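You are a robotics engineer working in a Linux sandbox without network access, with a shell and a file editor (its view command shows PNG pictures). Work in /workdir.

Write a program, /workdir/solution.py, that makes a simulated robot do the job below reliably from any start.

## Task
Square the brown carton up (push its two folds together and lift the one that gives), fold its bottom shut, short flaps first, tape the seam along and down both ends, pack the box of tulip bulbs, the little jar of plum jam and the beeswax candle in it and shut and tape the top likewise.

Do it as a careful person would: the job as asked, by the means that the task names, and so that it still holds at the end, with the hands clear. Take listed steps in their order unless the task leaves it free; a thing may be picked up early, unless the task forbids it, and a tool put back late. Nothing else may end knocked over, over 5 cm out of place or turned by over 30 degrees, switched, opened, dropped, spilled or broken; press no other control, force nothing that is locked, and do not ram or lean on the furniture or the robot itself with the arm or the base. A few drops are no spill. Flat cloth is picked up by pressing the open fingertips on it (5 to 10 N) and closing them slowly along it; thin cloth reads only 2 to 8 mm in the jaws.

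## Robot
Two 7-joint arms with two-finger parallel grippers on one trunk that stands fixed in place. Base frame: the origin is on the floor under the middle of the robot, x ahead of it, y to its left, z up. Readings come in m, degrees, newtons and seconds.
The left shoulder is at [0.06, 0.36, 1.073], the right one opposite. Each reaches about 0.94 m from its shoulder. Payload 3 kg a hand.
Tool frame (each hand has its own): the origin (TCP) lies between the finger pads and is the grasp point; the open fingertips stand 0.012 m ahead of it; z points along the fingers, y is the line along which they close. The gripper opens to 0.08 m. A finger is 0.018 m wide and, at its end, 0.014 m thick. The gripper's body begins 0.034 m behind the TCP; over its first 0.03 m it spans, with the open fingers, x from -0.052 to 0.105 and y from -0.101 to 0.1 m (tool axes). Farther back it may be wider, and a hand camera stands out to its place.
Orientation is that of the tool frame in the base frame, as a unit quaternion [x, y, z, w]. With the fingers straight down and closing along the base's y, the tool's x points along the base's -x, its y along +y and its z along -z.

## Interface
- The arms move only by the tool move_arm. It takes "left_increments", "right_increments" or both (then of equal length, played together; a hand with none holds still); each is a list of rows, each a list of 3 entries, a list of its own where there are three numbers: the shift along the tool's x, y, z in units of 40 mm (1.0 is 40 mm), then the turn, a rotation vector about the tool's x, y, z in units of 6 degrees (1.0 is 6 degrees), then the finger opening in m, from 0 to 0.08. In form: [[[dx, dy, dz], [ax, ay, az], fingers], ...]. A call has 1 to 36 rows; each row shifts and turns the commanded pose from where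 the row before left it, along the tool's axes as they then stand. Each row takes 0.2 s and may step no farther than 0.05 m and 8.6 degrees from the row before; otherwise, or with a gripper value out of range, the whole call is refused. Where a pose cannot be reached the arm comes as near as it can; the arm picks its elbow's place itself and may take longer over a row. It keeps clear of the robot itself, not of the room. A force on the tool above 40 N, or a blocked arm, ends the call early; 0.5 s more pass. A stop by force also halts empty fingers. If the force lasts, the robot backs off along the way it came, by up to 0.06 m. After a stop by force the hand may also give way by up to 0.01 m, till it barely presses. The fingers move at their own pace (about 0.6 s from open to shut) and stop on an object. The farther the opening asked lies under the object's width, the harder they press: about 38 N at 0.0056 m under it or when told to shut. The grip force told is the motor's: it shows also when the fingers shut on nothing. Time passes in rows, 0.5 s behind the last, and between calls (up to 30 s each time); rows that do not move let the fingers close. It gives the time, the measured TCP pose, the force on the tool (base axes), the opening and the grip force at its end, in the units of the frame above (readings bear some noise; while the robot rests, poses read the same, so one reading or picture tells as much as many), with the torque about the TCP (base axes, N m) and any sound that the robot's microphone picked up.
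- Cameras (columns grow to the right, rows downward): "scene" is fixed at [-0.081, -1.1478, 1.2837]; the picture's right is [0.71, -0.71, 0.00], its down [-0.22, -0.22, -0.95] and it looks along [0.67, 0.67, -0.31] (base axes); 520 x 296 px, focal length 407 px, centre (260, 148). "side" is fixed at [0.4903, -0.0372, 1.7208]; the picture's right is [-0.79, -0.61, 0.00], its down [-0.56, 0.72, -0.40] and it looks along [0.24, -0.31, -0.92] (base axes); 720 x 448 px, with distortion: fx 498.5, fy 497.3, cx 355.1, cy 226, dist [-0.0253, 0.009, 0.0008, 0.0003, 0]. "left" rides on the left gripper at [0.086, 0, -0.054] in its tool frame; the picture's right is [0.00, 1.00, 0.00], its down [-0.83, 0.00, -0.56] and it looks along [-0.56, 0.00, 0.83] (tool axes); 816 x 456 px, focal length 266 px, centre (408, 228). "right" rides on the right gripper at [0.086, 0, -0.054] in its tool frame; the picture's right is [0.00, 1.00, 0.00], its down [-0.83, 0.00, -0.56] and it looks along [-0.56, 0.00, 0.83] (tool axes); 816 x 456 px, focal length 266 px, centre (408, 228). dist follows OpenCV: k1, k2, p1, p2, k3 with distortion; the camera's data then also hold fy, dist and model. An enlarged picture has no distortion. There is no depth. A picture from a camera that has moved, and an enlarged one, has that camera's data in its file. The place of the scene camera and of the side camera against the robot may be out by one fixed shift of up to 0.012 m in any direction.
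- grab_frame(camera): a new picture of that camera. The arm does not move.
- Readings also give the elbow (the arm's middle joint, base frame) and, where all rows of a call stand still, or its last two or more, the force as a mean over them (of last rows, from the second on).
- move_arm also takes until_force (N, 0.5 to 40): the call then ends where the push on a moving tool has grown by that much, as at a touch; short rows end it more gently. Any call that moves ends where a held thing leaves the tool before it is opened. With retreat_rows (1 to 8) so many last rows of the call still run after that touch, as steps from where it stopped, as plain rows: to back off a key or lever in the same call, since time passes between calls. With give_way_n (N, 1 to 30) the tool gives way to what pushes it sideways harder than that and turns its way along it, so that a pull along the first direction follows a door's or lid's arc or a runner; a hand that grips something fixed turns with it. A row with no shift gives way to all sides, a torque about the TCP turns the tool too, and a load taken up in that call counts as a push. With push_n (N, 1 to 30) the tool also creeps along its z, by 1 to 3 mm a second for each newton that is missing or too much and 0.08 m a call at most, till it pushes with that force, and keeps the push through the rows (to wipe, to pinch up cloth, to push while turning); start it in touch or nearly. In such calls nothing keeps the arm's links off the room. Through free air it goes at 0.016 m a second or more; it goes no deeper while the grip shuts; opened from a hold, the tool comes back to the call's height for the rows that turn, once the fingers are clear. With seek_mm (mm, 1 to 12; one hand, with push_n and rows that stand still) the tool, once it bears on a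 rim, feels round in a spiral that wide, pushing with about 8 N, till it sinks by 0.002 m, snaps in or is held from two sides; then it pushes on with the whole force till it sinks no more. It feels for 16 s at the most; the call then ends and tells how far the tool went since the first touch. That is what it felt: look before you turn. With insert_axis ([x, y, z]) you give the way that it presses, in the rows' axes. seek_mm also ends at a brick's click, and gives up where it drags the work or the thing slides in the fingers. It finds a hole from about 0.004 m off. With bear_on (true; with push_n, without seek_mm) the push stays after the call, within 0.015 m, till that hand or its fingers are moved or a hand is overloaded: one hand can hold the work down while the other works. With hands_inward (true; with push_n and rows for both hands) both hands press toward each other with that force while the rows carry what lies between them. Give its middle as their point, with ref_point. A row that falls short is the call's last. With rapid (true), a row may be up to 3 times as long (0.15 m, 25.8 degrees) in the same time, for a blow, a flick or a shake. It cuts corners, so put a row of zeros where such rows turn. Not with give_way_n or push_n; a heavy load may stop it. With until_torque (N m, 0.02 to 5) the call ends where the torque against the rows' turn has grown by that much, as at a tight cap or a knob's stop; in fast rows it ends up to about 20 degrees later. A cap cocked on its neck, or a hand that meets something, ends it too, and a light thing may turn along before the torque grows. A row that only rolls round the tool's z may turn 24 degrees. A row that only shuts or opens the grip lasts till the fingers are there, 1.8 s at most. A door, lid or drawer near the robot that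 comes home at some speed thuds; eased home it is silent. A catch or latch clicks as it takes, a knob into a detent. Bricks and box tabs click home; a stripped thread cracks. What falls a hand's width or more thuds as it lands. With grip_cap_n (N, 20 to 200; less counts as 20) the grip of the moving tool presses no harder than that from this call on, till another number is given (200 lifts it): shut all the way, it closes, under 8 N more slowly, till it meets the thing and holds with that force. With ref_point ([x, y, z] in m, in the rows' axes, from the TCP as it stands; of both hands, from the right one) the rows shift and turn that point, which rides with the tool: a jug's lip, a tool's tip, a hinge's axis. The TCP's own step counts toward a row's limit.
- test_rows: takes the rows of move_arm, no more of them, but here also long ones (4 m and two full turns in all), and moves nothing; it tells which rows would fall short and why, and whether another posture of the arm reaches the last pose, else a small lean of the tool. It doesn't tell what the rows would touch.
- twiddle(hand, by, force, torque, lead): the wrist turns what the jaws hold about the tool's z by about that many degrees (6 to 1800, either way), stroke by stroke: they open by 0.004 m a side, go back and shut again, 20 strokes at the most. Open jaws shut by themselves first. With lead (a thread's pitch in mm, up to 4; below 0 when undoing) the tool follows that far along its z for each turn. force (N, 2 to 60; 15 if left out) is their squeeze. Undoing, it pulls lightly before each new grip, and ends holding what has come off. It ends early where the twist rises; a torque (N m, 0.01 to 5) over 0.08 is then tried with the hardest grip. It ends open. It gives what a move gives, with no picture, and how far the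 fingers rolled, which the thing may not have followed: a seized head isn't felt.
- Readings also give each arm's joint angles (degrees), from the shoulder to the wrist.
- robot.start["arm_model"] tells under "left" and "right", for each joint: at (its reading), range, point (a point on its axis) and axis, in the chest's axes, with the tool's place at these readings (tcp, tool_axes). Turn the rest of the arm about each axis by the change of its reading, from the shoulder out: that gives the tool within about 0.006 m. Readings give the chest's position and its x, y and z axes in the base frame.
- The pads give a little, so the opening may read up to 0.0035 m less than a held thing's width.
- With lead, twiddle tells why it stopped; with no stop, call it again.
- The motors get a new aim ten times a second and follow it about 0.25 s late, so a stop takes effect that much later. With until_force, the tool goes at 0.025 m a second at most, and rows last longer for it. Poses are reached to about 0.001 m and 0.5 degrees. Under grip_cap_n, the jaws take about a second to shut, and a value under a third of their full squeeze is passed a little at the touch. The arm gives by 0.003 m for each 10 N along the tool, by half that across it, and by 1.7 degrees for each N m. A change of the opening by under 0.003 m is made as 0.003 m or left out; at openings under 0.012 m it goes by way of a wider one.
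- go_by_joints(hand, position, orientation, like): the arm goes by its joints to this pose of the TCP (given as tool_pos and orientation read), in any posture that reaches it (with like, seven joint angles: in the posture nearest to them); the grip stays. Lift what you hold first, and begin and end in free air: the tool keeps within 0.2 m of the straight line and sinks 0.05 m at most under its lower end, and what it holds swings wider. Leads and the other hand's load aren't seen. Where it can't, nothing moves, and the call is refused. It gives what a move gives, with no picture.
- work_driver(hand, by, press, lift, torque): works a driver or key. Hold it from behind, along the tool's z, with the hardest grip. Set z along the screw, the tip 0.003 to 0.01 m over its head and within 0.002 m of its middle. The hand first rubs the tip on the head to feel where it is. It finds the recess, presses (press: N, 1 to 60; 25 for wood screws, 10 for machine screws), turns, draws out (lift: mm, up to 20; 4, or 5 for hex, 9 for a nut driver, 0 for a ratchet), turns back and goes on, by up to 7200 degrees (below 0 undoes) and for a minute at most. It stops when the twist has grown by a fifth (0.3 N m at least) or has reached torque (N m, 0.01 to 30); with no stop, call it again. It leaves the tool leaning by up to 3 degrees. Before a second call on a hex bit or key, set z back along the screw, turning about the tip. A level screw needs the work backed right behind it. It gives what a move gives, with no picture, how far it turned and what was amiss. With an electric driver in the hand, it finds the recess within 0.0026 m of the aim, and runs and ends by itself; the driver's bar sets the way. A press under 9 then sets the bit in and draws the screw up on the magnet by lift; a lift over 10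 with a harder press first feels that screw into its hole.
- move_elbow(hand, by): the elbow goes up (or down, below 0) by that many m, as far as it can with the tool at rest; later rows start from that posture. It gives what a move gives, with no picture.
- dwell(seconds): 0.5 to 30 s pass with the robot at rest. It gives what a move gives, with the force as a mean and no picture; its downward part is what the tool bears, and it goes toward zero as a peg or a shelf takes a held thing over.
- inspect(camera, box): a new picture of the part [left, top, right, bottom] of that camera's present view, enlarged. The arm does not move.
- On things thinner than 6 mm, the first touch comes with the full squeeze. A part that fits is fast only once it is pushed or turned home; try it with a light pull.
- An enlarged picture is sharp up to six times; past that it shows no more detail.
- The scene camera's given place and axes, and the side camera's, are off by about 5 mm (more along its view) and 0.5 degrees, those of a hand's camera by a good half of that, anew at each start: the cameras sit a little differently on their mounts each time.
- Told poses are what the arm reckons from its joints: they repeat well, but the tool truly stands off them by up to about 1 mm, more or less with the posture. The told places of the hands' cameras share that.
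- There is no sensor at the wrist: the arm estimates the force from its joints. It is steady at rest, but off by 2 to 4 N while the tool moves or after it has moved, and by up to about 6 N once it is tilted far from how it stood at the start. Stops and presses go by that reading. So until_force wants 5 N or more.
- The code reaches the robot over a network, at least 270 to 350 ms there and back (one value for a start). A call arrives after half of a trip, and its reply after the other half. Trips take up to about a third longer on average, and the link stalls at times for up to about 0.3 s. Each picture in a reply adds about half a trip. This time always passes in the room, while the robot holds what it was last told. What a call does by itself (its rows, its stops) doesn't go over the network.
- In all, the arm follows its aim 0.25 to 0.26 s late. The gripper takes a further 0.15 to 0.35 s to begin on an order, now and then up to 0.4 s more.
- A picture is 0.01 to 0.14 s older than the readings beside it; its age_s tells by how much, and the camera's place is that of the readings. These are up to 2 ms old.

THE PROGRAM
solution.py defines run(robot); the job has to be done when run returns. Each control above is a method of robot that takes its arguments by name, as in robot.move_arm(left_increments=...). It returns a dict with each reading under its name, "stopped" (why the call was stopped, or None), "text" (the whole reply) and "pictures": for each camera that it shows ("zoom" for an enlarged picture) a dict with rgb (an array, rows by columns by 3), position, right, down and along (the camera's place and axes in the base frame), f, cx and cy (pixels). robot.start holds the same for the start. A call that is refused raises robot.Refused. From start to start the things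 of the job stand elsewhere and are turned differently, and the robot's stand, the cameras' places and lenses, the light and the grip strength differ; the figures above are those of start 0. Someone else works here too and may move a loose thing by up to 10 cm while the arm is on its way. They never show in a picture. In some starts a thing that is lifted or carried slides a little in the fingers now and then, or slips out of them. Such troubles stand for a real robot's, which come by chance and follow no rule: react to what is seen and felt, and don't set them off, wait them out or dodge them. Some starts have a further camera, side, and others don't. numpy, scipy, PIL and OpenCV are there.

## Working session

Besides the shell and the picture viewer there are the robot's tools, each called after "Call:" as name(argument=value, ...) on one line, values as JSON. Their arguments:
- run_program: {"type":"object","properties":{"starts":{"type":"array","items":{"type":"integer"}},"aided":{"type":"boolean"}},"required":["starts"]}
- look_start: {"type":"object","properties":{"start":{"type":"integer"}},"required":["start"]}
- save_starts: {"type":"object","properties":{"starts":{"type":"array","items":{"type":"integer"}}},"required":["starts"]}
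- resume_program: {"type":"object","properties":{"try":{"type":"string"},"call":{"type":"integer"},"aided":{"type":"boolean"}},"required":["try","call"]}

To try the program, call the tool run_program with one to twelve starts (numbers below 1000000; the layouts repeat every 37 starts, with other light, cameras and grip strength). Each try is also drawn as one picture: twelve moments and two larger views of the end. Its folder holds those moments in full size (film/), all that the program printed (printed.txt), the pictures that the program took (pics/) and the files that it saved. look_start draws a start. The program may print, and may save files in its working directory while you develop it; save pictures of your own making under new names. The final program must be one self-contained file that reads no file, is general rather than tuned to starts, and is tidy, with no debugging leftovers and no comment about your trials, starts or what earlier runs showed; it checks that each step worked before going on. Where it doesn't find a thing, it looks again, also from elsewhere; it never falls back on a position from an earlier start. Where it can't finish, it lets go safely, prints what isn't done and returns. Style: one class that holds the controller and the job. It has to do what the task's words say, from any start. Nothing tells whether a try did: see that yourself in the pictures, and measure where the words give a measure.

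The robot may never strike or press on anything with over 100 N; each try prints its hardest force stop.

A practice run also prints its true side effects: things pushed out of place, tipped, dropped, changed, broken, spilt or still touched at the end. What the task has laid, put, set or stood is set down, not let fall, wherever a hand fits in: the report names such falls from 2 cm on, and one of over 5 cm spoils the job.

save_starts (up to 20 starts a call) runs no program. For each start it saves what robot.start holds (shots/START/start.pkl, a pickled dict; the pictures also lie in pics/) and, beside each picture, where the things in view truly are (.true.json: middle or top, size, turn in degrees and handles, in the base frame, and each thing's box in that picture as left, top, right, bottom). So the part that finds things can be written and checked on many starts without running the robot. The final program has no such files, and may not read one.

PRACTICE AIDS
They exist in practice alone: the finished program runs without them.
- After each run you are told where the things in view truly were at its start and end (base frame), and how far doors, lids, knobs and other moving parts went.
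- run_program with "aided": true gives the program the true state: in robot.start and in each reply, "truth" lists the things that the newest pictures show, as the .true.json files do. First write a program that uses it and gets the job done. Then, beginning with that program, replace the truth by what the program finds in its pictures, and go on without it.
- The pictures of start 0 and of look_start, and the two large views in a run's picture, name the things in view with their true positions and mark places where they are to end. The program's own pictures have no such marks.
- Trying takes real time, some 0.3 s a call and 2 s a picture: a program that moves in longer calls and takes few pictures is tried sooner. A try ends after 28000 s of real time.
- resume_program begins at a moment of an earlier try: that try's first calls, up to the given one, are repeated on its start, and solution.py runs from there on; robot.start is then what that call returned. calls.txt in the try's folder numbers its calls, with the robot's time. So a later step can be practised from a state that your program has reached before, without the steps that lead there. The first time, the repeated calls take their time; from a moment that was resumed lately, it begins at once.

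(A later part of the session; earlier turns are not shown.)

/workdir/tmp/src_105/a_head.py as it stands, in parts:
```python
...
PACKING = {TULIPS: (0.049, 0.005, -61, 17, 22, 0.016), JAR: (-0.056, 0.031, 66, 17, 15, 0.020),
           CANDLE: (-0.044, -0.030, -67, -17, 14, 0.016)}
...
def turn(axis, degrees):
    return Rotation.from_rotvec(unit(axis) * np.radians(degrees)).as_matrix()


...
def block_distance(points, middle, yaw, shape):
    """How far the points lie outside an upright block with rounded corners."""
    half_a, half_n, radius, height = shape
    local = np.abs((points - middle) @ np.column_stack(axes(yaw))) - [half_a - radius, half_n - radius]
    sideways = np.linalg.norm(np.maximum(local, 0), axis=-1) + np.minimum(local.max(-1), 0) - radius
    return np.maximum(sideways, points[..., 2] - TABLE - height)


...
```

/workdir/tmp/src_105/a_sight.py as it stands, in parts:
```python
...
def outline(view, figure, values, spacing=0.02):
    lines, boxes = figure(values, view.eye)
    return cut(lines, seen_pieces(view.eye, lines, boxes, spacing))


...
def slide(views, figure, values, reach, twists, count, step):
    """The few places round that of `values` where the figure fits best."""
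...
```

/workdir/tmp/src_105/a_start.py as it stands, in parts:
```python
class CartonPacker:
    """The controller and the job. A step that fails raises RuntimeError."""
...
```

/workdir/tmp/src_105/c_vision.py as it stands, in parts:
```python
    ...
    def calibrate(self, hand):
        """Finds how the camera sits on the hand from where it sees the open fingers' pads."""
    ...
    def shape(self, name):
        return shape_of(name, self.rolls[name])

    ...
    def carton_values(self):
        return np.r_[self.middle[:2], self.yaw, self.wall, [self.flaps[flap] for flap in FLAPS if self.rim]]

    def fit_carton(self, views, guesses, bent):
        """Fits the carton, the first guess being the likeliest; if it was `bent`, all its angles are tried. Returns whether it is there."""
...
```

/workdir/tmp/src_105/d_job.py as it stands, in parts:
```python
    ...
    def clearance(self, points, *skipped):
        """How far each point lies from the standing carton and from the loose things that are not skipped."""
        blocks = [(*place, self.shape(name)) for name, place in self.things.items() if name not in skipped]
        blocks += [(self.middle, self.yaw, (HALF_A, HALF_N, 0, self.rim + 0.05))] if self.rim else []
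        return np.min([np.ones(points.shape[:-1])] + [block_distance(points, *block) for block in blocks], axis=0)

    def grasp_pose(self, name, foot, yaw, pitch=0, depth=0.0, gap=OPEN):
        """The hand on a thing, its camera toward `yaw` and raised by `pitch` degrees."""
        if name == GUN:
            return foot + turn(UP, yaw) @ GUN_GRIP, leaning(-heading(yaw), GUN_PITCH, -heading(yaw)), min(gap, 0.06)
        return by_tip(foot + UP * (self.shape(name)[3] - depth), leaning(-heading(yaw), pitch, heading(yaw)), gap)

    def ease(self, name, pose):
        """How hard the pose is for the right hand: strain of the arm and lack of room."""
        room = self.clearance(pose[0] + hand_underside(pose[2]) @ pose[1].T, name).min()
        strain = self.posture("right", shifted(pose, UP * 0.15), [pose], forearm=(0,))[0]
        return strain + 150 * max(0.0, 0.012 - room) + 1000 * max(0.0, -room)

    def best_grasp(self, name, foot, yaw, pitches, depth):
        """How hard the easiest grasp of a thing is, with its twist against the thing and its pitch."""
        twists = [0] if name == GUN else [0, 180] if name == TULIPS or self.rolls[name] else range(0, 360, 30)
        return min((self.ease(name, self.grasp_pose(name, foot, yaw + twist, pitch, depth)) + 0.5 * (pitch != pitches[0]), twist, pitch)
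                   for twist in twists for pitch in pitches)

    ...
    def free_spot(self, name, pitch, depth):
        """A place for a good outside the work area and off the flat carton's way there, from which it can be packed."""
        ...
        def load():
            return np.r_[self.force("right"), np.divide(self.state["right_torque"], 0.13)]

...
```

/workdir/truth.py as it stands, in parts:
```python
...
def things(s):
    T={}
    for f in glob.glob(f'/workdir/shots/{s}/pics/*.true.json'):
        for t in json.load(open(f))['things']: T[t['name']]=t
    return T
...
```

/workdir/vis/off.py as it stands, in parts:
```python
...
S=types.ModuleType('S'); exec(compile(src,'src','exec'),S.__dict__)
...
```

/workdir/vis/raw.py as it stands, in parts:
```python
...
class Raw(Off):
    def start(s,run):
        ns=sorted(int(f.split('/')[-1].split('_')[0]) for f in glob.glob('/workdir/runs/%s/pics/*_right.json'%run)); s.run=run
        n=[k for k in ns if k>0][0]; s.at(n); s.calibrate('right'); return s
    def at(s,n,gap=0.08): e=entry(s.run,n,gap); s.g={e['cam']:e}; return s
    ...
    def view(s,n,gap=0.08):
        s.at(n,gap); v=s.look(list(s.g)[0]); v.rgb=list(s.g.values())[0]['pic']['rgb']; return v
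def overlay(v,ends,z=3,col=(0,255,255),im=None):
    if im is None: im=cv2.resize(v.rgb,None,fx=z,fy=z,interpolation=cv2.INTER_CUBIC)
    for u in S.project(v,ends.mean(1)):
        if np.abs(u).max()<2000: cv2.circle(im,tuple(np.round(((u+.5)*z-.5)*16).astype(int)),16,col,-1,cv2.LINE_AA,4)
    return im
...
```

View /workdir/tmp/v.png

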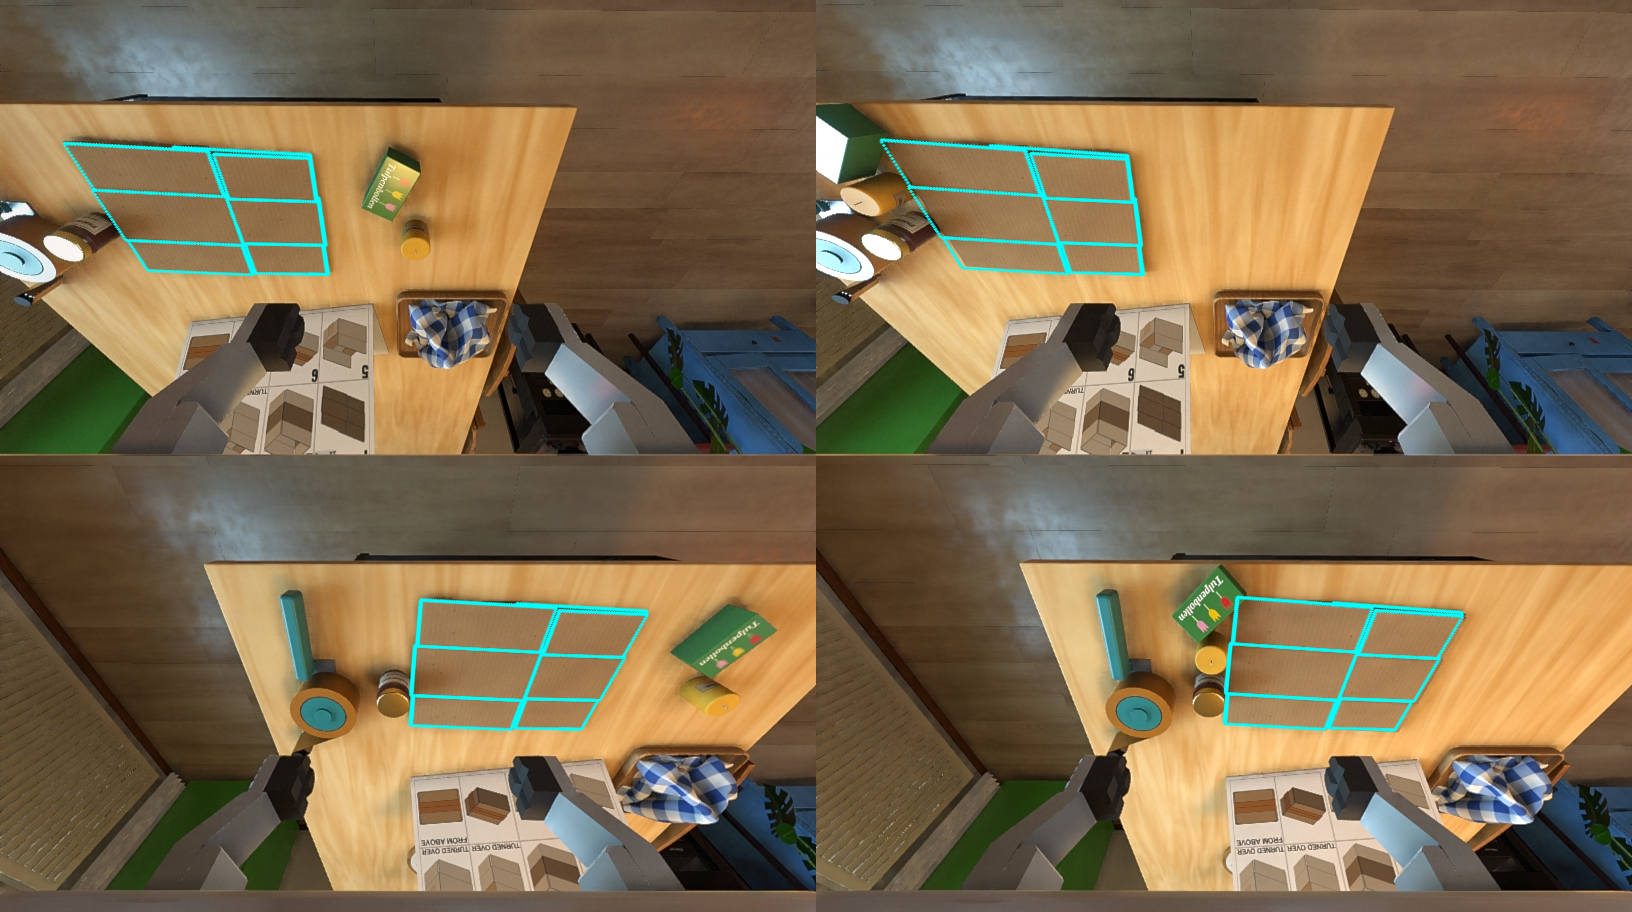

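```bash
cd /workdir/vis && cat > r122.py <<'E'
from raw import *
r=Raw(); r.run='105_start122'
r.at(3); r.calibrate('left'); r.at(4); r.calibrate('right')
ims=[]
for n in (45,57):
    r.middle=np.array([0.7033,-0.3436,0.77]); r.yaw=-93.1; r.wall=2.2
    v=r.view(n); V=[v]; known=r.carton_values()
    print(r.fit_carton(V,[known]+S.slide(V,r.carton_figure,known,0.11,range(-27,28,3),2,0.008),False)); b,f,q,l=r.fits; print(b); [print(np.round(x*[1000,1000,1,1],1),round(a,2),round(c)) for x,a,c in zip(f,q,l)]
    ims+=[np.hstack([v.rgb,overlay(v,S.outline(v,r.carton_figure,f[b],0.016),1,im=v.rgb.copy())])]
Image.fromarray(np.vstack(ims)).save('../tmp/v.png')
E
OMP_NUM_THREADS=1 python3 r122.py; cd ..; grep -h -A1 "approach>find_carton" runs/09[1]*/log.txt runs/089*/log.txt runs/100*/log.txt | grep "w[0-9] \[\]" | awk '{print $5,$6}' | sort | awk '{printf "%s %s; ",$1,$2}'
```

```text
False
0
[ 704.6 -342.9  -93.7    1.8] 0.19 3370
[ 704.6 -342.9  -93.7    1.8] 0.19 3370
[ 703.8 -375.9  -95.8    1.8] 0.1 3740
True
0
[ 705.1 -342.5  -93.6    0.8] 0.25 3351
[ 705.1 -342.5  -93.6    0.8] 0.25 3351
[ 703.3 -375.6  -96.     2. ] 0.1 3734
q0.26 L3370; q0.27 L3762; q0.28 L3453; q0.28 L3802; q0.28 L3807; q0.29 L3325; q0.29 L3378; q0.29 L3748; q0.30 L3749; q0.31 L3434; q0.31 L3767; q0.32 L3386; q0.32 L3805; q0.32 L7147; q0.33 L3323; q0.33 L3421; q0.33 L3460; q0.33 L3549; q0.33 L4227; q0.33 L4321; q0.33 L7306; q0.34 L4229; q0.34 L6224; q0.34 L7403; q0.35 L3276; q0.35 L3608; q0.35 L4124; q0.35 L4199; q0.35 L4204; q0.35 L4366; q0.35 L6227; q0.35 L7488; q0.36 L4208; q0.36 L4212; q0.36 L4219; q0.36 L6211; q0.36 L6213; q0.36 L6343; q0.36 L6384; q0.37 L3456; q0.37 L4216; q0.37 L4254; q0.37 L6122; q0.38 L4125; q0.38 L4161; q0.38 L4199; q0.38 L4251; q0.38 L4326; q0.38 L6134; q0.38 L6210; q0.38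 L6688; q0.38 L7803; q0.39 L4127; q0.39 L4136; q0.39 L4142; q0.39 L4157; q0.39 L4221; q0.39 L4354; q0.39 L6488; q0.40 L6330; q0.41 L4361; q0.41 L7188; q0.42 L3420; q0.42 L3480; q0.43 L3402; q0.45 L6417; q0.46 L2966; 
```

View /workdir/tmp/v.png

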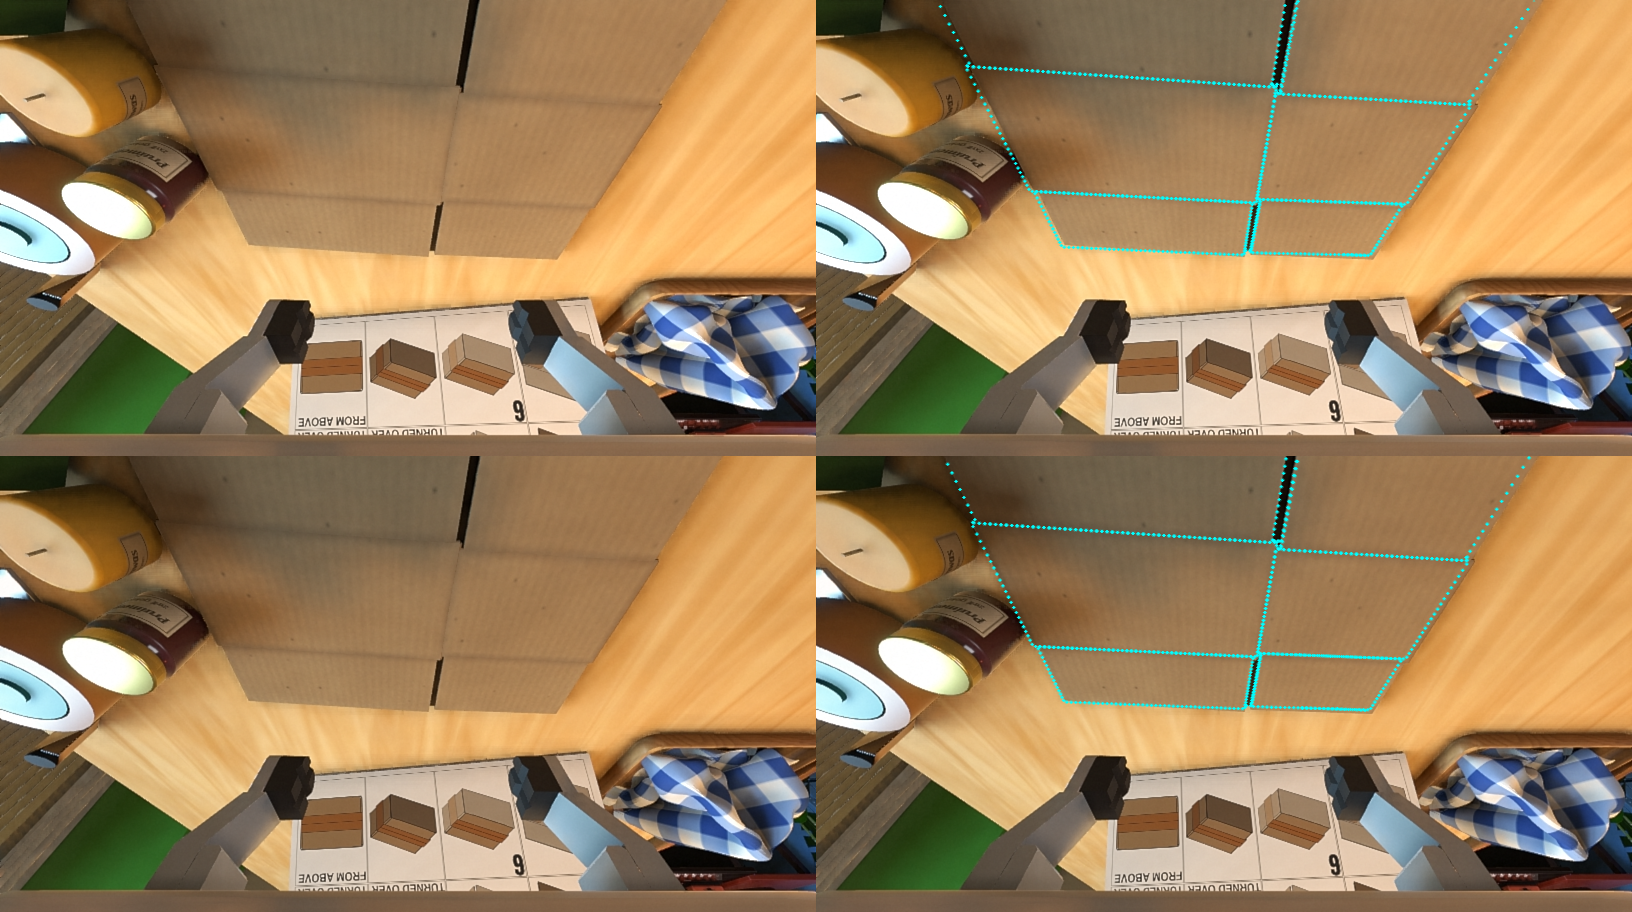

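```bash
cd /workdir && ls shots | tr '\n' ' '; ls shots/0; python3 - <<'E'
import glob,json
for s in range(37):
    T={}
    for f in glob.glob('/workdir/shots/%d/*.true.json'%s):
        d=json.load(open(f)); d=d['things'] if isinstance(d,dict) else d
        for t in d: T[t['name']]=t
    g=lambda n:('(%4.0f %4.0f %4.0f)'%(T[n]['centre'][0]*1000,T[n]['centre'][1]*1000,T[n]['yaw'])) if n in T else '-'
    print(s,*[g(n) for n in('brown carton','box of tulip bulbs','beeswax candle','little jar of plum jam','teal tape gun')])
E
ls vis
```

```text
0 1 10 102 104 11 12 13 14 15 16 17 18 19 2 20 21 22 23 24 25 26 27 28 29 3 30 31 32 33 34 35 36 4 5 6 7 8 9 pics
start.pkl
0 - - - - -
1 - - - - -
2 - - - - -
3 - - - - -
4 - - - - -
5 - - - - -
6 - - - - -
7 - - - - -
8 - - - - -
9 - - - - -
10 - - - - -
11 - - - - -
12 - - - - -
13 - - - - -
14 - - - - -
15 - - - - -
16 - - - - -
17 - - - - -
18 - - - - -
19 - - - - -
20 - - - - -
21 - - - - -
22 - - - - -
23 - - - - -
24 - - - - -
25 - - - - -
26 - - - - -
27 - - - - -
28 - - - - -
29 - - - - -
30 - - - - -
31 - - - - -
32 - - - - -
33 - - - - -
34 - - - - -
35 - - - - -
36 - - - - -
box.pkl
calib.py
col.py
data.py
g_new.pkl
g_old.pkl
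g_thing.py
geo.py
kin.py
mounts.pkl
o1
o2
off.py
pad.py
pad2.py
plate.py
r122.py
r_thing.py
raw.py
reach.py
t2.py
t3.py
t4.py
t5.py
t6.py
t_all.py
t_box.py
t_cal.py
t_edge.py
t_gun.py
t_lying.py
t_stale.py
t_tail.py
t_thing.py
t_things.py
t_x.py
tcpchk.py
thing.pkl
v_thing.py
```

```bash
cd /workdir && ls shots/pics | head -8; cat > vis/layouts.py <<'E'
import glob,json,re,pickle
L={}
N={'box of tulip bulbs':'box of tulip bulbs','beeswax candle':'beeswax candle','little jar of plum jam':'jar of plum jam','teal tape gun':'tape gun'}
for f in sorted(glob.glob('/workdir/runs/*/log.txt')):
    s=int(f.split('start')[1].split('/')[0]); T={}
    for l in open(f):
        if l.startswith('=== stage 1'): break
        m=re.match(r'SEE (carton True best\d q\S+ L\d+|tape gun|box of tulip bulbs|beeswax candle|jar of plum jam) \((-?\d+) (-?\d+)\) (-?[\d.]+)',l)
        if m and 'BAD' not in l and 'ERR' in l: T[m.group(1).split(' True')[0]]=(int(m.group(2))/1000,int(m.group(3))/1000,float(m.group(4)))
    if len(T)==5: L[s%37]=T
pickle.dump(L,open('/workdir/vis/layouts.pkl','wb'))
for s in sorted(L): print(s,*['(%4.0f %4.0f %4.0f)'%(x*1000,y*1000,(w+180)%360-180) for x,y,w in (L[s][k] for k in('carton','box of tulip bulbs','beeswax candle','jar of plum jam','tape gun'))])
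E
python3 vis/layouts.py
```

```text
5 ( 683 -350  -98) ( 614 -106  -44) ( 756  -64    0) ( 687 -589    0) ( 714 -731    2)
8 ( 730 -274  -94) ( 596   15  -40) ( 730  -50    0) ( 695 -547    0) ( 731 -675    0)
9 ( 749 -325  -47) ( 603  -36   89) ( 741  -16    0) ( 662 -520    0) ( 790 -688   12)
10 ( 744 -316  -77) ( 627  -29  131) ( 737  -73    0) ( 652 -546    0) ( 757 -655   -1)
11 ( 703 -343  -93) ( 635  -52  153) ( 730  -14    0) ( 718 -544    0) ( 712 -668   -3)
12 ( 654 -297 -101) ( 650   -9  -24) ( 751  -33    0) ( 691 -532    0) ( 703 -664   -2)
13 ( 705 -320  -98) ( 621  -85    1) ( 737  -70    0) ( 712 -529    0) ( 709 -692   -2)
14 ( 690 -300  -90) ( 637   22   16) ( 730  -49    0) ( 690 -545    0) ( 731 -675    0)
15 ( 693 -351  -90) ( 633  -53  -49) ( 734 -101    0) ( 694 -598    0) ( 734 -727   -0)
18 ( 743 -320  -65) ( 638  -50  -41) ( 767  -42    0) ( 700 -551    0) ( 784 -683    1)
19 ( 690 -349  -90) ( 607  -55   13) ( 728  -97    0) ( 689 -593    0) ( 730 -721    1)
20 ( 750 -346  -58) ( 614  -37   52) ( 735  -48    0) ( 681 -542    0) ( 780 -696    2)
22 ( 704 -313  -75) ( 604  -79   13) ( 717  -54    0) ( 678 -543    0) ( 758 -682    4)
23 ( 757 -293  -66) ( 600    4  -70) ( 699  -41    0) ( 726 -523    0) ( 797 -676   -9)
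24 ( 690 -302  -90) ( 601   11  -80) ( 729  -52    0) ( 689 -546    0) ( 731 -676   -0)
25 ( 705 -321  -96) ( 618  -60   69) ( 761  -40    0) ( 706 -526    0) ( 792 -684   -7)
26 ( 711 -317   -2) ( 636   -9   90) ( 734  -73    0) ( 681 -536    0) ( 744 -679    6)
27 ( 729 -317  -74) ( 608  -57   59) ( 705  -31    0) ( 682 -533    0) ( 819 -684  -12)
28 ( 728 -288  -99) ( 616  -31   90) ( 727  -50    0) ( 693 -547    0) ( 730 -674    1)
30 ( 749 -304  -68) ( 609  -14   89) ( 709  -59    0) ( 666 -527    0) ( 720 -674    6)
32 ( 679 -316  -86) ( 636   10  -12) ( 752  -75    0) ( 675 -530    0) ( 726 -685   -8)
33 ( 697 -313  -77) ( 618  -43   53) ( 727  -29    0) ( 725 -547    0) ( 729 -698    3)
35 ( 749 -293  -84) ( 606  -33   49) ( 714  -69    0) ( 677 -530    0) ( 730 -669   -7)
36 ( 638 -320  -90) ( 622  -13  114) ( 721  -45    0) ( 684 -532    0) ( 760 -667   -1)ls: cannot access 'shots/pics': No such file or directory
```

```bash
cd /workdir/vis && cat > t_room.py <<'E'
from off import *
import pickle,sys,types
from multiprocessing import Pool
L=pickle.load(open('layouts.pkl','rb')); start=pickle.load(open('../shots/0/start.pkl','rb'))
def outline(foot,yaw,shape):
    a,n,r,_=shape; t=np.radians(np.arange(0,360,3)); d=np.c_[np.cos(t),np.sin(t)]
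    p=d*r if r==a else d/np.max(np.abs(d)/[a,n],axis=1,keepdims=True)
    return foot+np.c_[p,0*t]@S.turn(S.UP,yaw).T
def one(job):
    s,seed=job; rng=np.random.default_rng(seed); T={k:np.array(v)+(seed>0)*rng.normal(0,[.003,.003,1]) for k,v in L[s].items()}
    o=S.CartonPacker(types.SimpleNamespace(start=start)); P=lambda v:np.array([v[0],v[1],.77])
    o.middle,o.yaw=P(T['carton']),T['carton'][2]; o.things={k:(P(v),v[2]) for k,v in T.items() if k!='carton'}
    out='%2d/%d'%(s,seed); t0=time.process_time()
    for name in (S.TULIPS,S.CANDLE,S.JAR):
        _,hn,_,h=o.shape(name)
        if o.things[name][0][1]+hn<=S.WORK_EDGE-h: continue
        _,tw,pitch=o.best_grasp(name,*o.things[name],(8,28,-8),0.02)
        foot,yaw=o.free_spot(name,pitch,0.02); o.things[name]=foot,yaw; R=outline(foot,yaw,o.shape(name))
        c=min(S.block_distance(R,o.middle+(S.FLAT_PLACE-o.middle)*p,o.yaw,(0.17,0.119,0,0.01)).min() for p in np.linspace(0,1,9))
        pose=o.grasp_pose(name,foot,yaw,pitch,0.02,2*hn+0.014)
        out+=' | (%3.0f %4.0f %3.0f) card%3.0f oth%3.0f e%.1f'%(foot[0]*1000,foot[1]*1000,yaw,c*1000,o.clearance(R,name).min()*1000,o.ease(name,pose))
    out+=' | gun%.1f'%o.ease(S.GUN,o.grasp_pose(S.GUN,*o.things[S.GUN]))
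    o.middle,o.yaw,o.rim=S.WORK_PLACE,S.TAPE_YAW,S.RIM_UPRIGHT; out+=' pack'
    for name in S.PACKING: out+=' %.1f'%o.best_grasp(name,*o.things[name],[S.PACKING[name][4]],S.PACKING[name][5])[0]; del o.things[name]
    return out+' cpu%.1f'%(time.process_time()-t0)
if __name__=='__main__':
    for l in Pool(4).map(one,[(s,k) for s in sorted(L) for k in range(int(sys.argv[1]))]): print(l)
E
nproc; OMP_NUM_THREADS=1 python3 t_room.py 1
```

```text
2
 5/0 | (590 -600 315) card 43 oth 21 e0.1 | (790 -600 315) card 42 oth 42 e0.1 | gun0.0 pack 0.1 0.0 0.0 cpu5.6
 8/0 | (600 -500 180) card 35 oth 27 e0.2 | (790 -530 225) card 58 oth 46 e0.0 | gun0.0 pack 0.3 0.0 0.0 cpu5.5
 9/0 | (580 -590  90) card136 oth 34 e0.1 | (730 -570 135) card 39 oth 33 e0.0 | gun0.0 pack 0.0 0.0 0.0 cpu5.7
10/0 | (580 -510 315) card 39 oth  4 e0.1 | (790 -540 270) card 35 oth 28 e0.0 | gun0.0 pack 0.1 0.0 0.0 cpu5.6
11/0 | (580 -540 315) card -4 oth  9 e0.1 | (660 -540 180) card  5 oth  7 e0.7 | gun0.0 pack 0.1 0.2 0.0 cpu5.6
12/0 | (790 -530 225) card 42 oth 23 e0.1 | (590 -530 225) card 47 oth 43 e0.0 | gun0.0 pack 0.3 0.0 0.0 cpu5.6
13/0 | (600 -550 315) card 25 oth 25 e0.1 | (790 -570  90) card 42 oth 37 e0.2 | gun0.0 pack 0.1 0.0 0.0 cpu5.6
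14/0 | (590 -540 315) card 20 oth 23 e0.1 | (790 -540 225) card 46 oth 47 e0.1 | gun0.0 pack 0.1 0.0 0.0 cpu5.5
15/0 | (590 -590 315) card 19 oth 23 e0.1 | (790 -590 225) card 45 oth 45 e0.1 | gun0.0 pack 0.1 0.0 0.0 cpu5.5
18/0 | (600 -510 180) card 37 oth 30 e0.0 | (590 -600 315) card115 oth 29 e0.1 | gun0.0 pack 0.9 0.0 0.0 cpu5.5
19/0 | (590 -590 315) card 21 oth 19 e0.1 | (790 -590 315) card 47 oth 43 e0.1 | gun0.0 pack 0.1 0.0 0.0 cpu5.5
20/0 | (580 -530 270) card 77 oth 48 e1.5 | (570 -680 180) card187 oth 31 e0.0 | gun0.0 pack 0.6 0.0 0.0 cpu5.6
22/0 | (790 -540 225) card 27 oth 27 e0.1 | (580 -550 180) card 44 oth 47 e0.0 | gun0.0 pack 0.5 0.0 0.0 cpu5.5
23/0 | (610 -530 135) card 73 oth 37 e0.0 | (580 -650 180) card181 oth 40 e0.0 | gun0.0 pack 0.1 0.0 0.0 cpu5.5
24/0 | (590 -540 315) card 18 oth 22 e0.1 | (790 -540 225) card 44 oth 49 e0.1 | gun0.0 pack 0.1 0.0 0.0 cpu5.5
25/0 | (590 -540 180) card 30 oth 44 e0.0 | (580 -640 180) card137 oth 38 e0.0 | gun0.0 pack 0.0 0.0 0.0 cpu5.6
26/0 | (790 -530 225) card 40 oth 32 e0.1 | (580 -520 270) card 65 oth 51 e0.0 | gun0.0 pack 0.3 0.0 0.0 cpu5.4
27/0 | (590 -630 180) card 95 oth 32 e0.0 | (590 -520 180) card 45 oth 42 e0.0 | gun0.0 pack 0.3 0.0 0.0 cpu5.5
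28/0 | (590 -520 135) card 34 oth 28 e0.0 | (790 -540 225) card 45 oth 46 e0.1 | gun0.0 pack 0.0 0.0 0.0 cpu5.5
30/0 | (790 -530 225) card 13 oth 24 e0.1 | (580 -540 180) card 98 oth 36 e0.0 | gun0.0 pack 0.3 0.0 0.0 cpu5.4
32/0 | (780 -550 315) card 19 oth 28 e0.1 | (580 -550 315) card 33 oth 31 e0.1 | gun0.0 pack 0.0 0.0 0.0 cpu5.4
33/0 | (600 -560 135) card 26 oth 32 e0.0 | (790 -580 315) card 87 oth 22 e0.3 | gun0.0 pack 0.0 0.0 0.0 cpu5.4
35/0 | (770 -540 225) card 29 oth 19 e0.0 | (590 -520 315) card 49 oth 37 e0.1 | gun0.0 pack 0.1 0.0 0.0 cpu5.4
36/0 | (790 -530 225) card 25 oth 24 e0.1 | (580 -550  90) card 36 oth 42 e0.1 | gun0.0 pack 0.3 0.0 0.0 cpu5.4
```

```bash
cd /workdir; ls; ls src; wc -l src/*; cat build.py
```

```text
build.py
craft.py
e1.py
fl
k1.py
k2.py
k3.py
kin.py
lc
lg
lib0.py
mont.py
packopt.py
pics
po2.py
po3.py
po4.py
refresh.py
runs
shots
sm
solution.py
src
src_before_wiring
start0
tapepics.py
tmp
truth.py
vis
viz.py
a_head.py
a_sight.py
a_start.py
b_motion.py
c_vision.py
d_job.py
z_dev.py
   161 src/a_head.py
   257 src/a_sight.py
    22 src/a_start.py
   199 src/b_motion.py
   181 src/c_vision.py
   801 src/d_job.py
   114 src/z_dev.py
  1735 total
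import sys,glob,argparse
p=argparse.ArgumentParser(); p.add_argument('--resume'); p.add_argument('--stage',type=int); p.add_argument('--last',type=int,default=99); p.add_argument('--first',type=int); p.add_argument('--final',action='store_true')
a=p.parse_args()
src=''.join(open(f).read() for f in sorted(glob.glob('src/[a-y]_*.py')) if not (a.final and 'y_' in f))
if not a.final:
    saved=''
    if a.resume:
        d=glob.glob('runs/%s*'%a.resume)[0]; n,saved=open('%s/stage%d.txt'%(d,a.stage)).read().split(); print('resume',d.split('/')[1],'call',n)
    src+='\nSAVED=%r\nLAST=%d\nFIRST=%r\n'%(saved,a.last,a.first)+open('src/z_dev.py').read()
else:
    src=''.join(l for l in src.splitlines(True) if 'self.fits = ' not in l).replace('(*values, roll), edges, tint))','(*values, roll)))')+'\n\ndef run(robot):\n    CartonPacker(robot).work()\n'
open('solution.py','w').write(src); compile(src,'solution.py','exec')
```

```bash
cd /workdir; cat src/a_head.py src/b_motion.py
```

```text
"""Makes up a flat carton, packs it and tapes it shut, with two arms and their hand cameras.

A pose is (position, rotation matrix, finger opening) of a tool in the base frame.
The carton's axes are `a` along its long walls and `n` across them.
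"""
import copy
import itertools
import re
from functools import partial
from types import SimpleNamespace

import cv2
import numpy as np
from scipy.optimize import least_squares
from scipy.spatial.transform import Rotation, Slerp

HANDS = ("left", "right")
UP = np.array([0.0, 0.0, 1.0])
TABLE = 0.77
TABLE_TOP = np.array([(x, y, TABLE) for x in np.arange(0.53, 0.96, 0.01) for y in np.arange(-0.84, 0.2, 0.01)])
OPEN = 0.08
TOO_HARD = 3                        # poses rated harder than this are out of reach or lack room
TIP = 0.012                         # the fingertips stand this far ahead of the TCP
# The outline of an open finger's black pad, as the hand's camera sees it; tool frame.
PAD = np.array([(7.6, 39, 10.8), (7.6, 49.7, 10.8), (7.6, 49.7, -5.5), (7.6, 47.1, -5.5),
                (-7.6, 47.1, -5.5), (-7.6, 39, -5.5), (-7.6, 39, 0.5)]) / 1000

# The carton: wall middles from its centre, flap length, card thickness, hinge heights.
HALF_A, HALF_N, FLAP, CARD = 0.1018, 0.0717, 0.071, 0.003
LONG_WALL, SHORT_WALL, WALL_HEIGHT, SLOT = 0.2, 0.14, 0.096, 0.0034
RIM_BOTTOM_UP, RIM_UPRIGHT, SHORT_DROP = 0.167, 0.098, 0.004
FLOOR = 0.0075
FLAPS = (0, 90, 180, 270)           # the flaps are named by their outward directions from a

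# Places where both arms reach well.
FLAT_PLACE, FLAT_YAW = np.array([0.675, -0.18, TABLE]), -90.0
WORK_PLACE, STAND_YAW, TAPE_YAW = np.array([0.633, -0.135, TABLE]), -80.0, -18.0
TURN_PLACE = np.array([0.70, -0.36, TABLE])     # here the gun is turned nose down
WORK_EDGE = -0.425                  # loose things wait to the right of this line, by their height at least

CARTON, TULIPS, JAR, CANDLE, GUN = "carton", "box of tulip bulbs", "jar of plum jam", "beeswax candle", "tape gun"
# Half length, half width, corner radius and height of each loose thing.
SHAPES = {TULIPS: (0.045, 0.026, 0.0, 0.042), JAR: (0.027, 0.027, 0.027, 0.068),
          CANDLE: (0.024, 0.024, 0.024, 0.054), GUN: (0.154, 0.063, 0.02, 0.058)}
PERIODS = {TULIPS: 180, JAR: 360, CANDLE: 180, GUN: 360}    # lying, each looks alike after this turn
# Their parts as seen: x, y, lowest and highest z, then the radius, or the half length and the half width.
PARTS = {TULIPS: [(0, 0, 0, 0.0416, 0.044, 0.0253)], CANDLE: [(0, 0, 0, 0.052, 0.0237)],
         JAR: [(0, 0, 0, 0.05, 0.0265), (0, 0, 0.055, 0.0665, 0.025)],
         GUN: [(-0.088, -0.0175, 0.017, 0.0425, 0.065, 0.0107), (0.036, 0.01, 0.053, 0.054, 0.0368),
               (0.036, 0.01, 0.005, 0.054, 0.0536), (0.1395, -0.049, 0.005, 0.055, 0.012)]}
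PLATE = (0.0125, -0.009, 0.057, 0.058, 0.0525, 0.03)    # face down, the gun looks mirrored, with this on top
# Colours against the table's, as logarithms of red over green, green over blue and brightness, each with its spread.
TINTS = {TULIPS: [((-0.75, 0.12, -0.6), (0.25, 0.2, 0.8))], GUN: [((-0.9, -0.4, -0.6), (0.3, 0.17, 0.8))],
         CANDLE: [((0.02, 0.54, -0.3), (0.15, 0.17, 0.6))],
         JAR: [((0.18, -0.25, -1.0), (0.2, 0.2, 0.4)), ((0.05, 0.4, -0.5), (0.1, 0.17, 0.35))]}
CARD_TINT = [((0.0, -0.11, -0.3), (0.07, 0.09, 0.12))]
# The hand is longer than the carton, so it goes in diagonally and tilted. For each good: its
# place along a and n, the hand's heading from a, its roll and pitch, and how deep it grips.
PACKING = {TULIPS: (0.049, 0.005, -61, 17, 22, 0.016), JAR: (-0.056, 0.031, 66, 17, 15, 0.020),
           CANDLE: (-0.044, -0.030, -67, -17, 14, 0.016)}

# How the gun can lie: for each roll about its length, the rise of its nose and the height of its middle.
GUN_RESTS = {0: (0, 0.029), 90: (6.4, 0.0455), 180: (4, 0.027), 270: (21.5, 0.0497)}
HANDLE = 0.024                                  # the width of the gun's handle
GUN_GRIP = np.array([-0.030, -0.017, 0.03])     # on the handle next to the roll, from the middle of the gun's foot
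GUN_END = np.array([-0.138, 0.0175, 0.021])     # on the handle's end when it lies face down
GUN_LENGTH = 0.29                               # from there to the nose
ROLLER = np.array([-0.171, -0.033, 0.0])        # the roller's axle from that grip; x runs to the handle's end
ROLLER_RADIUS, TAPE = 0.012, 0.048              # the tape's width
TAIL = 0.052                                    # the tape goes this far down the ends
CUTTING_LEAN = 38                               # at this lean the blade meets the tape on the near end
GUN_PITCH = 17.5                                # pitched so, the hand's camera braces the handle against the gun's weight


def unit(v):
    return np.asarray(v, float) / np.linalg.norm(v)


def turn(axis, degrees):
    return Rotation.from_rotvec(unit(axis) * np.radians(degrees)).as_matrix()


def heading(yaw):
    return np.array([np.cos(np.radians(yaw)), np.sin(np.radians(yaw)), 0.0])


def axes(yaw):
    return heading(yaw), heading(yaw + 90)


def wrap(degrees, period=360):
    return (degrees + period / 2) % period - period / 2


def frame(z, x):
    """The rotation whose z axis is z and whose x axis lies nearest to x."""
    z = unit(z)
    x = unit(x - z * (x @ z))
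    return np.column_stack([x, np.cross(z, x), z])


def leaning(toward, lean, camera):
    """Fingers down, the wrist leaning `toward` a side by `lean` degrees, the camera on side `camera`."""
    return frame(-UP * np.cos(np.radians(lean)) - toward * np.sin(np.radians(lean)), camera)


def by_tip(tip, rotation, gap):
    return tip - rotation[:, 2] * TIP, rotation, gap


def shifted(pose, by):
    return (pose[0] + by, *pose[1:])


def by_hand(left, right):
    """The list of poses of each hand that is given one pose or several."""
    return {hand: [way] if isinstance(way[0], np.ndarray) else list(way)
            for hand, way in zip(HANDS, (left, right)) if way is not None}


def together(*pairs):
    """From pairs of poses (left, right), the way of each hand; None for a hand without poses."""
    return [None if way[0] is None else way for way in zip(*pairs)]


def apart(left, right):
    """The two poses drawn apart till both hands have room to turn, or None where they have it."""
    lack = 0.25 - (left[0][1] - right[0][1])
    return (shifted(left, heading(90) * lack / 2), shifted(right, heading(-90) * lack / 2)) if lack > 0.03 else None


def spaced(first, last, step=10):
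    return np.linspace(first, last, int(np.ceil(abs(last - first) / step)) + 1)


def angle_between(first, second):
    return np.degrees(Rotation.from_matrix(first.T @ second).magnitude())


def shape_of(name, roll):
    """The shape of a thing that lies rolled by so many degrees about its length."""
    half_a, half_n, _, height = SHAPES[name]
    return (half_a, height / 2, 0.0, 2 * half_n) if roll % 180 else SHAPES[name]


def block_distance(points, middle, yaw, shape):
    """How far the points lie outside an upright block with rounded corners."""
    half_a, half_n, radius, height = shape
    local = np.abs((points - middle) @ np.column_stack(axes(yaw))) - [half_a - radius, half_n - radius]
    sideways = np.linalg.norm(np.maximum(local, 0), axis=-1) + np.minimum(local.max(-1), 0) - radius
    return np.maximum(sideways, points[..., 2] - TABLE - height)


def hand_underside(gap):
    """Points of the hand that could meet something below it, in the tool frame."""
    fingers = [(x, s * (gap / 2 + y), z) for x in (-0.009, 0.009) for s in (-1, 1)
               for y, z in ((0, TIP), (0.014, TIP), (0.025, -0.021))]
    body = [(x, y, -0.034) for x in (-0.02, 0.02) for y in np.linspace(-0.102, 0.102, 9)]
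    fittings = [(x, y, -0.043) for x in (-0.052, 0.075, 0.103) for y in (-0.02, 0.02)]
    wrist = [heading(yaw) * 0.055 + UP * z for yaw in range(0, 360, 45) for z in (-0.12, -0.19, -0.26)]
    return np.array(fingers + body + fittings + wrist)

    # ---------------------------------------------------------------- arms

    def arm_model(self, hand):
        model, chest = self.state["arm_model"][hand], np.array(self.state["chest position"])
        ends = np.radians(model["range"]).T
        ends[0, 3] = np.radians(22)     # the robot does not stretch its elbow any further
        return {"at": np.radians(model["at"]), "range": ends,
                "point": np.array(model["point"]) + chest, "axis": np.array([unit(x) for x in model["axis"]]),
                "tcp": np.array(model["tcp"]) + chest,
                "tool": Rotation.from_matrix(np.array(model["tool_axes"]).T).as_matrix()}

    def pose(self, hand):
        return (np.array(self.state[hand + "_tool_pos"], float),
                Rotation.from_quat(self.state[hand + "_orientation"]).as_matrix())

    def force(self, hand):
        return np.array(self.state[hand + "_wrist_force"], float)

    def gap(self, hand):
        return self.state[hand + "_finger_gap"]

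    def heard(self, sound):
        return re.search(rf"heard:.*\b{sound}\b", self.state["text"]) is not None

    def joints(self, hand):
        return np.radians(self.state[hand + "_joint angles"])

    def forward(self, hand, joints):
        """The tool's position and rotation at these joint angles, and the Jacobian."""
        arm = self.arms[hand]
        turns = Rotation.from_rotvec(arm["axis"] * (joints - arm["at"])[:, None]).as_matrix()
        rotation, shift = np.eye(3), np.zeros(3)
        points, directions = np.zeros((7, 3)), np.zeros((7, 3))
        for i in range(7):
            points[i], directions[i] = rotation @ arm["point"][i] + shift, rotation @ arm["axis"][i]
            shift = shift + rotation @ (arm["point"][i] - turns[i] @ arm["point"][i])
            rotation = rotation @ turns[i]
        tcp = rotation @ arm["tcp"] + shift
        return tcp, rotation @ arm["tool"], np.vstack([np.cross(directions, tcp - points).T, 0.3 * directions.T])

    def solve(self, hand, pose, joints, rounds=40):
        """Joint angles for the pose, away from the joints' ends, and how strained they are."""
        low, high = self.arms[hand]["range"]
        for left in range(rounds, 0, -1):
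            position, rotation, jacobian = self.forward(hand, joints)
            error = np.r_[pose[0] - position, 0.3 * Rotation.from_matrix(pose[1] @ rotation.T).as_rotvec()]
            inverse = jacobian.T @ np.linalg.inv(jacobian @ jacobian.T + 2e-4 * np.eye(6))
            change = inverse @ error
            if left > 8:
                pull = -0.6 * ((2 * joints - low - high) / (high - low)) ** 5
                pull[2] -= 0.08 * joints[2]
                change += pull - inverse @ (jacobian @ pull)
            joints = np.clip(joints + change * min(1, 0.3 / (np.abs(change).max() + 1e-9)), low, high)
        strain = np.sum(((2 * joints - low - high) / (high - low)) ** 6) + 0.1 * abs(joints[2]) + 0.3 * (joints[5] < 0)
        return joints, strain + 1000 * np.linalg.norm(error)

    def posture(self, hand, pose, then=(), forearm=(0, 80, -80)):
        """The least strained posture for the pose, from which the poses `then` can be followed."""
        reach = pose[0] - self.arms[hand]["point"][0]
        swing = np.degrees(np.arctan2(reach[1], reach[0])) * self.arms[hand]["axis"][0, 2]
        options = []
        for twist, roll in itertools.product(forearm, (-45, 60, -150)):
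            first, strain = self.solve(hand, pose, np.radians([swing, 30, 0, 100, twist, 60, roll]))
            joints = first
            for later in then if strain < 3 else ():
                joints, later_strain = self.solve(hand, later, joints, 20)
                strain = max(strain, later_strain)
            options.append((strain, first))
        return min(options, key=lambda option: option[0])

    @staticmethod
    def rows_between(start, end, step, spin):
        return max(np.linalg.norm(end[0] - start[0]) / step, angle_between(start[1], end[1]) / spin)

    def move(self, left=None, right=None, step=0.04, spin=8.0, settle=0, slack=0.004, **options):
        """Straight moves through a pose or a list of poses for each hand, the hands in step.

        A row goes `step` m and `spin` degrees at most, and a stretched arm may fall short by `slack`.
        Returns whether it ended at an asked-for touch.
        """
        given = by_hand(left, right)
        length = max(map(len, given.values()))
        ways = {hand: [self.aim[hand]] + way + way[-1:] * (length - len(way)) for hand, way in given.items()}
        path = {hand: [] for hand in ways}
        for i in range(length):
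            count = max(1, int(np.ceil(max(self.rows_between(*way[i:i + 2], step, spin) for way in ways.values()) - 1e-6)))
            for hand, way in ways.items():
                (start, rotation, _), (end, final, gap) = way[i:i + 2]
                twist = Rotation.from_matrix(rotation.T @ final).as_rotvec()
                path[hand] += [(start + (end - start) * part, rotation @ Rotation.from_rotvec(twist * part).as_matrix(), gap)
                               for part in np.arange(1, count + 1) / count]
        return self.play({hand: poses + poses[-1:] * settle for hand, poses in path.items()}, slack, options)

    def rows(self, hand, poses):
        return [[(before[1].T @ (after[0] - before[0]) / 0.04).tolist(),
                 (np.degrees(Rotation.from_matrix(before[1].T @ after[1]).as_rotvec()) / 6).tolist(), float(after[2])]
                for before, after in zip([self.aim[hand]] + poses, poses)]

    def in_reach(self, hand, poses):
        return "fall short" not in self.robot.test_rows(**{hand + "_increments": self.rows(hand, poses)})["text"]

    def play(self, path, slack, options):
        total = len(next(iter(path.values())))
        for first in range(0, total, 36):
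            rows = {hand + "_increments": self.rows(hand, poses[first:first + 36]) for hand, poses in path.items()}
            self.state = self.robot.move_arm(**rows, **options)
            text, stop = self.state["text"], self.state["stopped"]
            self.aim.update({hand: poses[first:first + 36][-1] for hand, poses in path.items()})
            if stop:
                self.take_stock(HANDS)
                if "as was asked" in stop:
                    return True
                if "left the tool" in stop and self.held is None:
                    done = first + int(re.search(r"row (\d+)", stop).group(1)) - 1
                    return self.move(**{hand: poses[min(done, total - 1):] for hand, poses in path.items()}, **options)
                raise RuntimeError(stop)
            if "out of reach" in text:
                short = max(np.linalg.norm(self.pose(hand)[0] - self.aim[hand][0]) for hand in path)
                self.take_stock([hand for hand in path if hand + " hand out of reach" in text])
                if short > slack:
                    raise RuntimeError("a pose was out of reach")
        return False

    def take_stock(self, hands):
        """Counts further moves from where the hands really are."""
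        self.aim.update({hand: (*self.pose(hand), self.aim[hand][2]) for hand in hands})

    def hover(self, left=None, right=None, step=0.03, **options):
        """A move that ends at rest in free air, where the aim is set right; a load bends the wrist, though."""
        self.move(left, right, step, settle=1, **options)
        for hand in by_hand(left, right):
            position, rotation = self.pose(hand)
            self.aim[hand] = position, self.aim[hand][1] if hand == "right" and self.held else rotation, self.aim[hand][2]

    def travel(self, left=None, right=None, pace=1.0):
        """A move through free air; two hands keep far enough apart to turn.

        Of a list of poses it goes to the first, in a posture that suits the others as well.
        """
        ways = by_hand(left, right)
        start = len(ways) == 2 and apart(self.aim["left"], self.aim["right"])
        end = len(ways) == 2 and apart(ways["left"][0], ways["right"][0])
        if start:
            self.move(*start, slack=0.05)
        if end:
            self.swing({hand: [pose] + ways[hand] for hand, pose in zip(HANDS, end)}, pace)
            self.hover(ways["left"][0], ways["right"][0], slack=0.03)
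        else:
            self.swing(ways, pace)

    def swing(self, ways, pace):
        """Goes along the joints, so that the wrists wind the right way round."""
        parts, curves, postures, count = np.linspace(0, 1, 25), {}, {}, 2
        for hand, (goal, *then) in ways.items():
            start, end = self.joints(hand), self.posture(hand, goal, then)[1]
            positions, rotations, _ = map(np.array, zip(*[self.forward(hand, start + (end - start) * part) for part in parts]))
            for pose, index, share in ((self.aim[hand], 0, 1 - parts), (goal, -1, parts)):
                positions += np.outer(share, pose[0] - positions[index])
                twist = Rotation.from_matrix(pose[1] @ rotations[index].T).as_rotvec()
                rotations = Rotation.from_rotvec(np.outer(share, twist)).as_matrix() @ rotations
            positions[:, 2] = np.maximum(positions[:, 2], np.linspace(positions[0, 2], positions[-1, 2], 25))
            poses = list(zip(positions, rotations))
            rows = max(self.rows_between(*pair, 0.05 * pace, 8.5 * pace) for pair in zip(poses, poses[1:]))
            count = max(count, int(np.ceil(25 * rows)))
            curves[hand], postures[hand] = (positions, Slerp(parts, Rotation.from_matrix(rotations)), goal[2]), end
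        times = np.linspace(0, 1, count + 1)[1:]
        try:
            self.hover(step=0.05, spin=8.59, slack=0.03, **{
                hand: [(np.array([np.interp(t, parts, column) for column in positions.T]), slerp(t).as_matrix(), gap) for t in times]
                for hand, (positions, slerp, gap) in curves.items()})
        except RuntimeError:
            if self.state["stopped"]:
                raise
            for hand, way in ways.items():
                self.by_joints(hand, way[0], postures[hand])

    def by_joints(self, hand, pose, joints):
        """The robot's own way to a pose and a posture."""
        self.state = self.robot.go_by_joints(hand=hand, position=pose[0].tolist(), like=np.degrees(joints).tolist(),
                                             orientation=Rotation.from_matrix(pose[1]).as_quat().tolist())
        self.take_stock([hand])
        if self.state["stopped"]:
            raise RuntimeError(self.state["stopped"])

    def grip(self, hand, gap, **options):
        self.move(**{hand: (*self.aim[hand][:2], gap)}, **options)

    def rise(self, height, hands=HANDS):
        """Lifts the hands straight up till their TCPs are this high over the table, or the arms are stretched."""
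        lifts = {hand: TABLE + height - self.aim[hand][0][2] for hand in hands}
        ways = {hand: shifted(self.aim[hand], UP * lift) for hand, lift in lifts.items() if lift > 0.005}
        if ways:
            self.move(**ways, slack=1.0)

    @staticmethod
    def rest_pose(hand):
        position = {"left": [0.45, 0.30, TABLE + 0.33], "right": [0.53, -0.48, TABLE + 0.33]}[hand]
        return np.array(position), frame(-UP, heading(180)), OPEN
```

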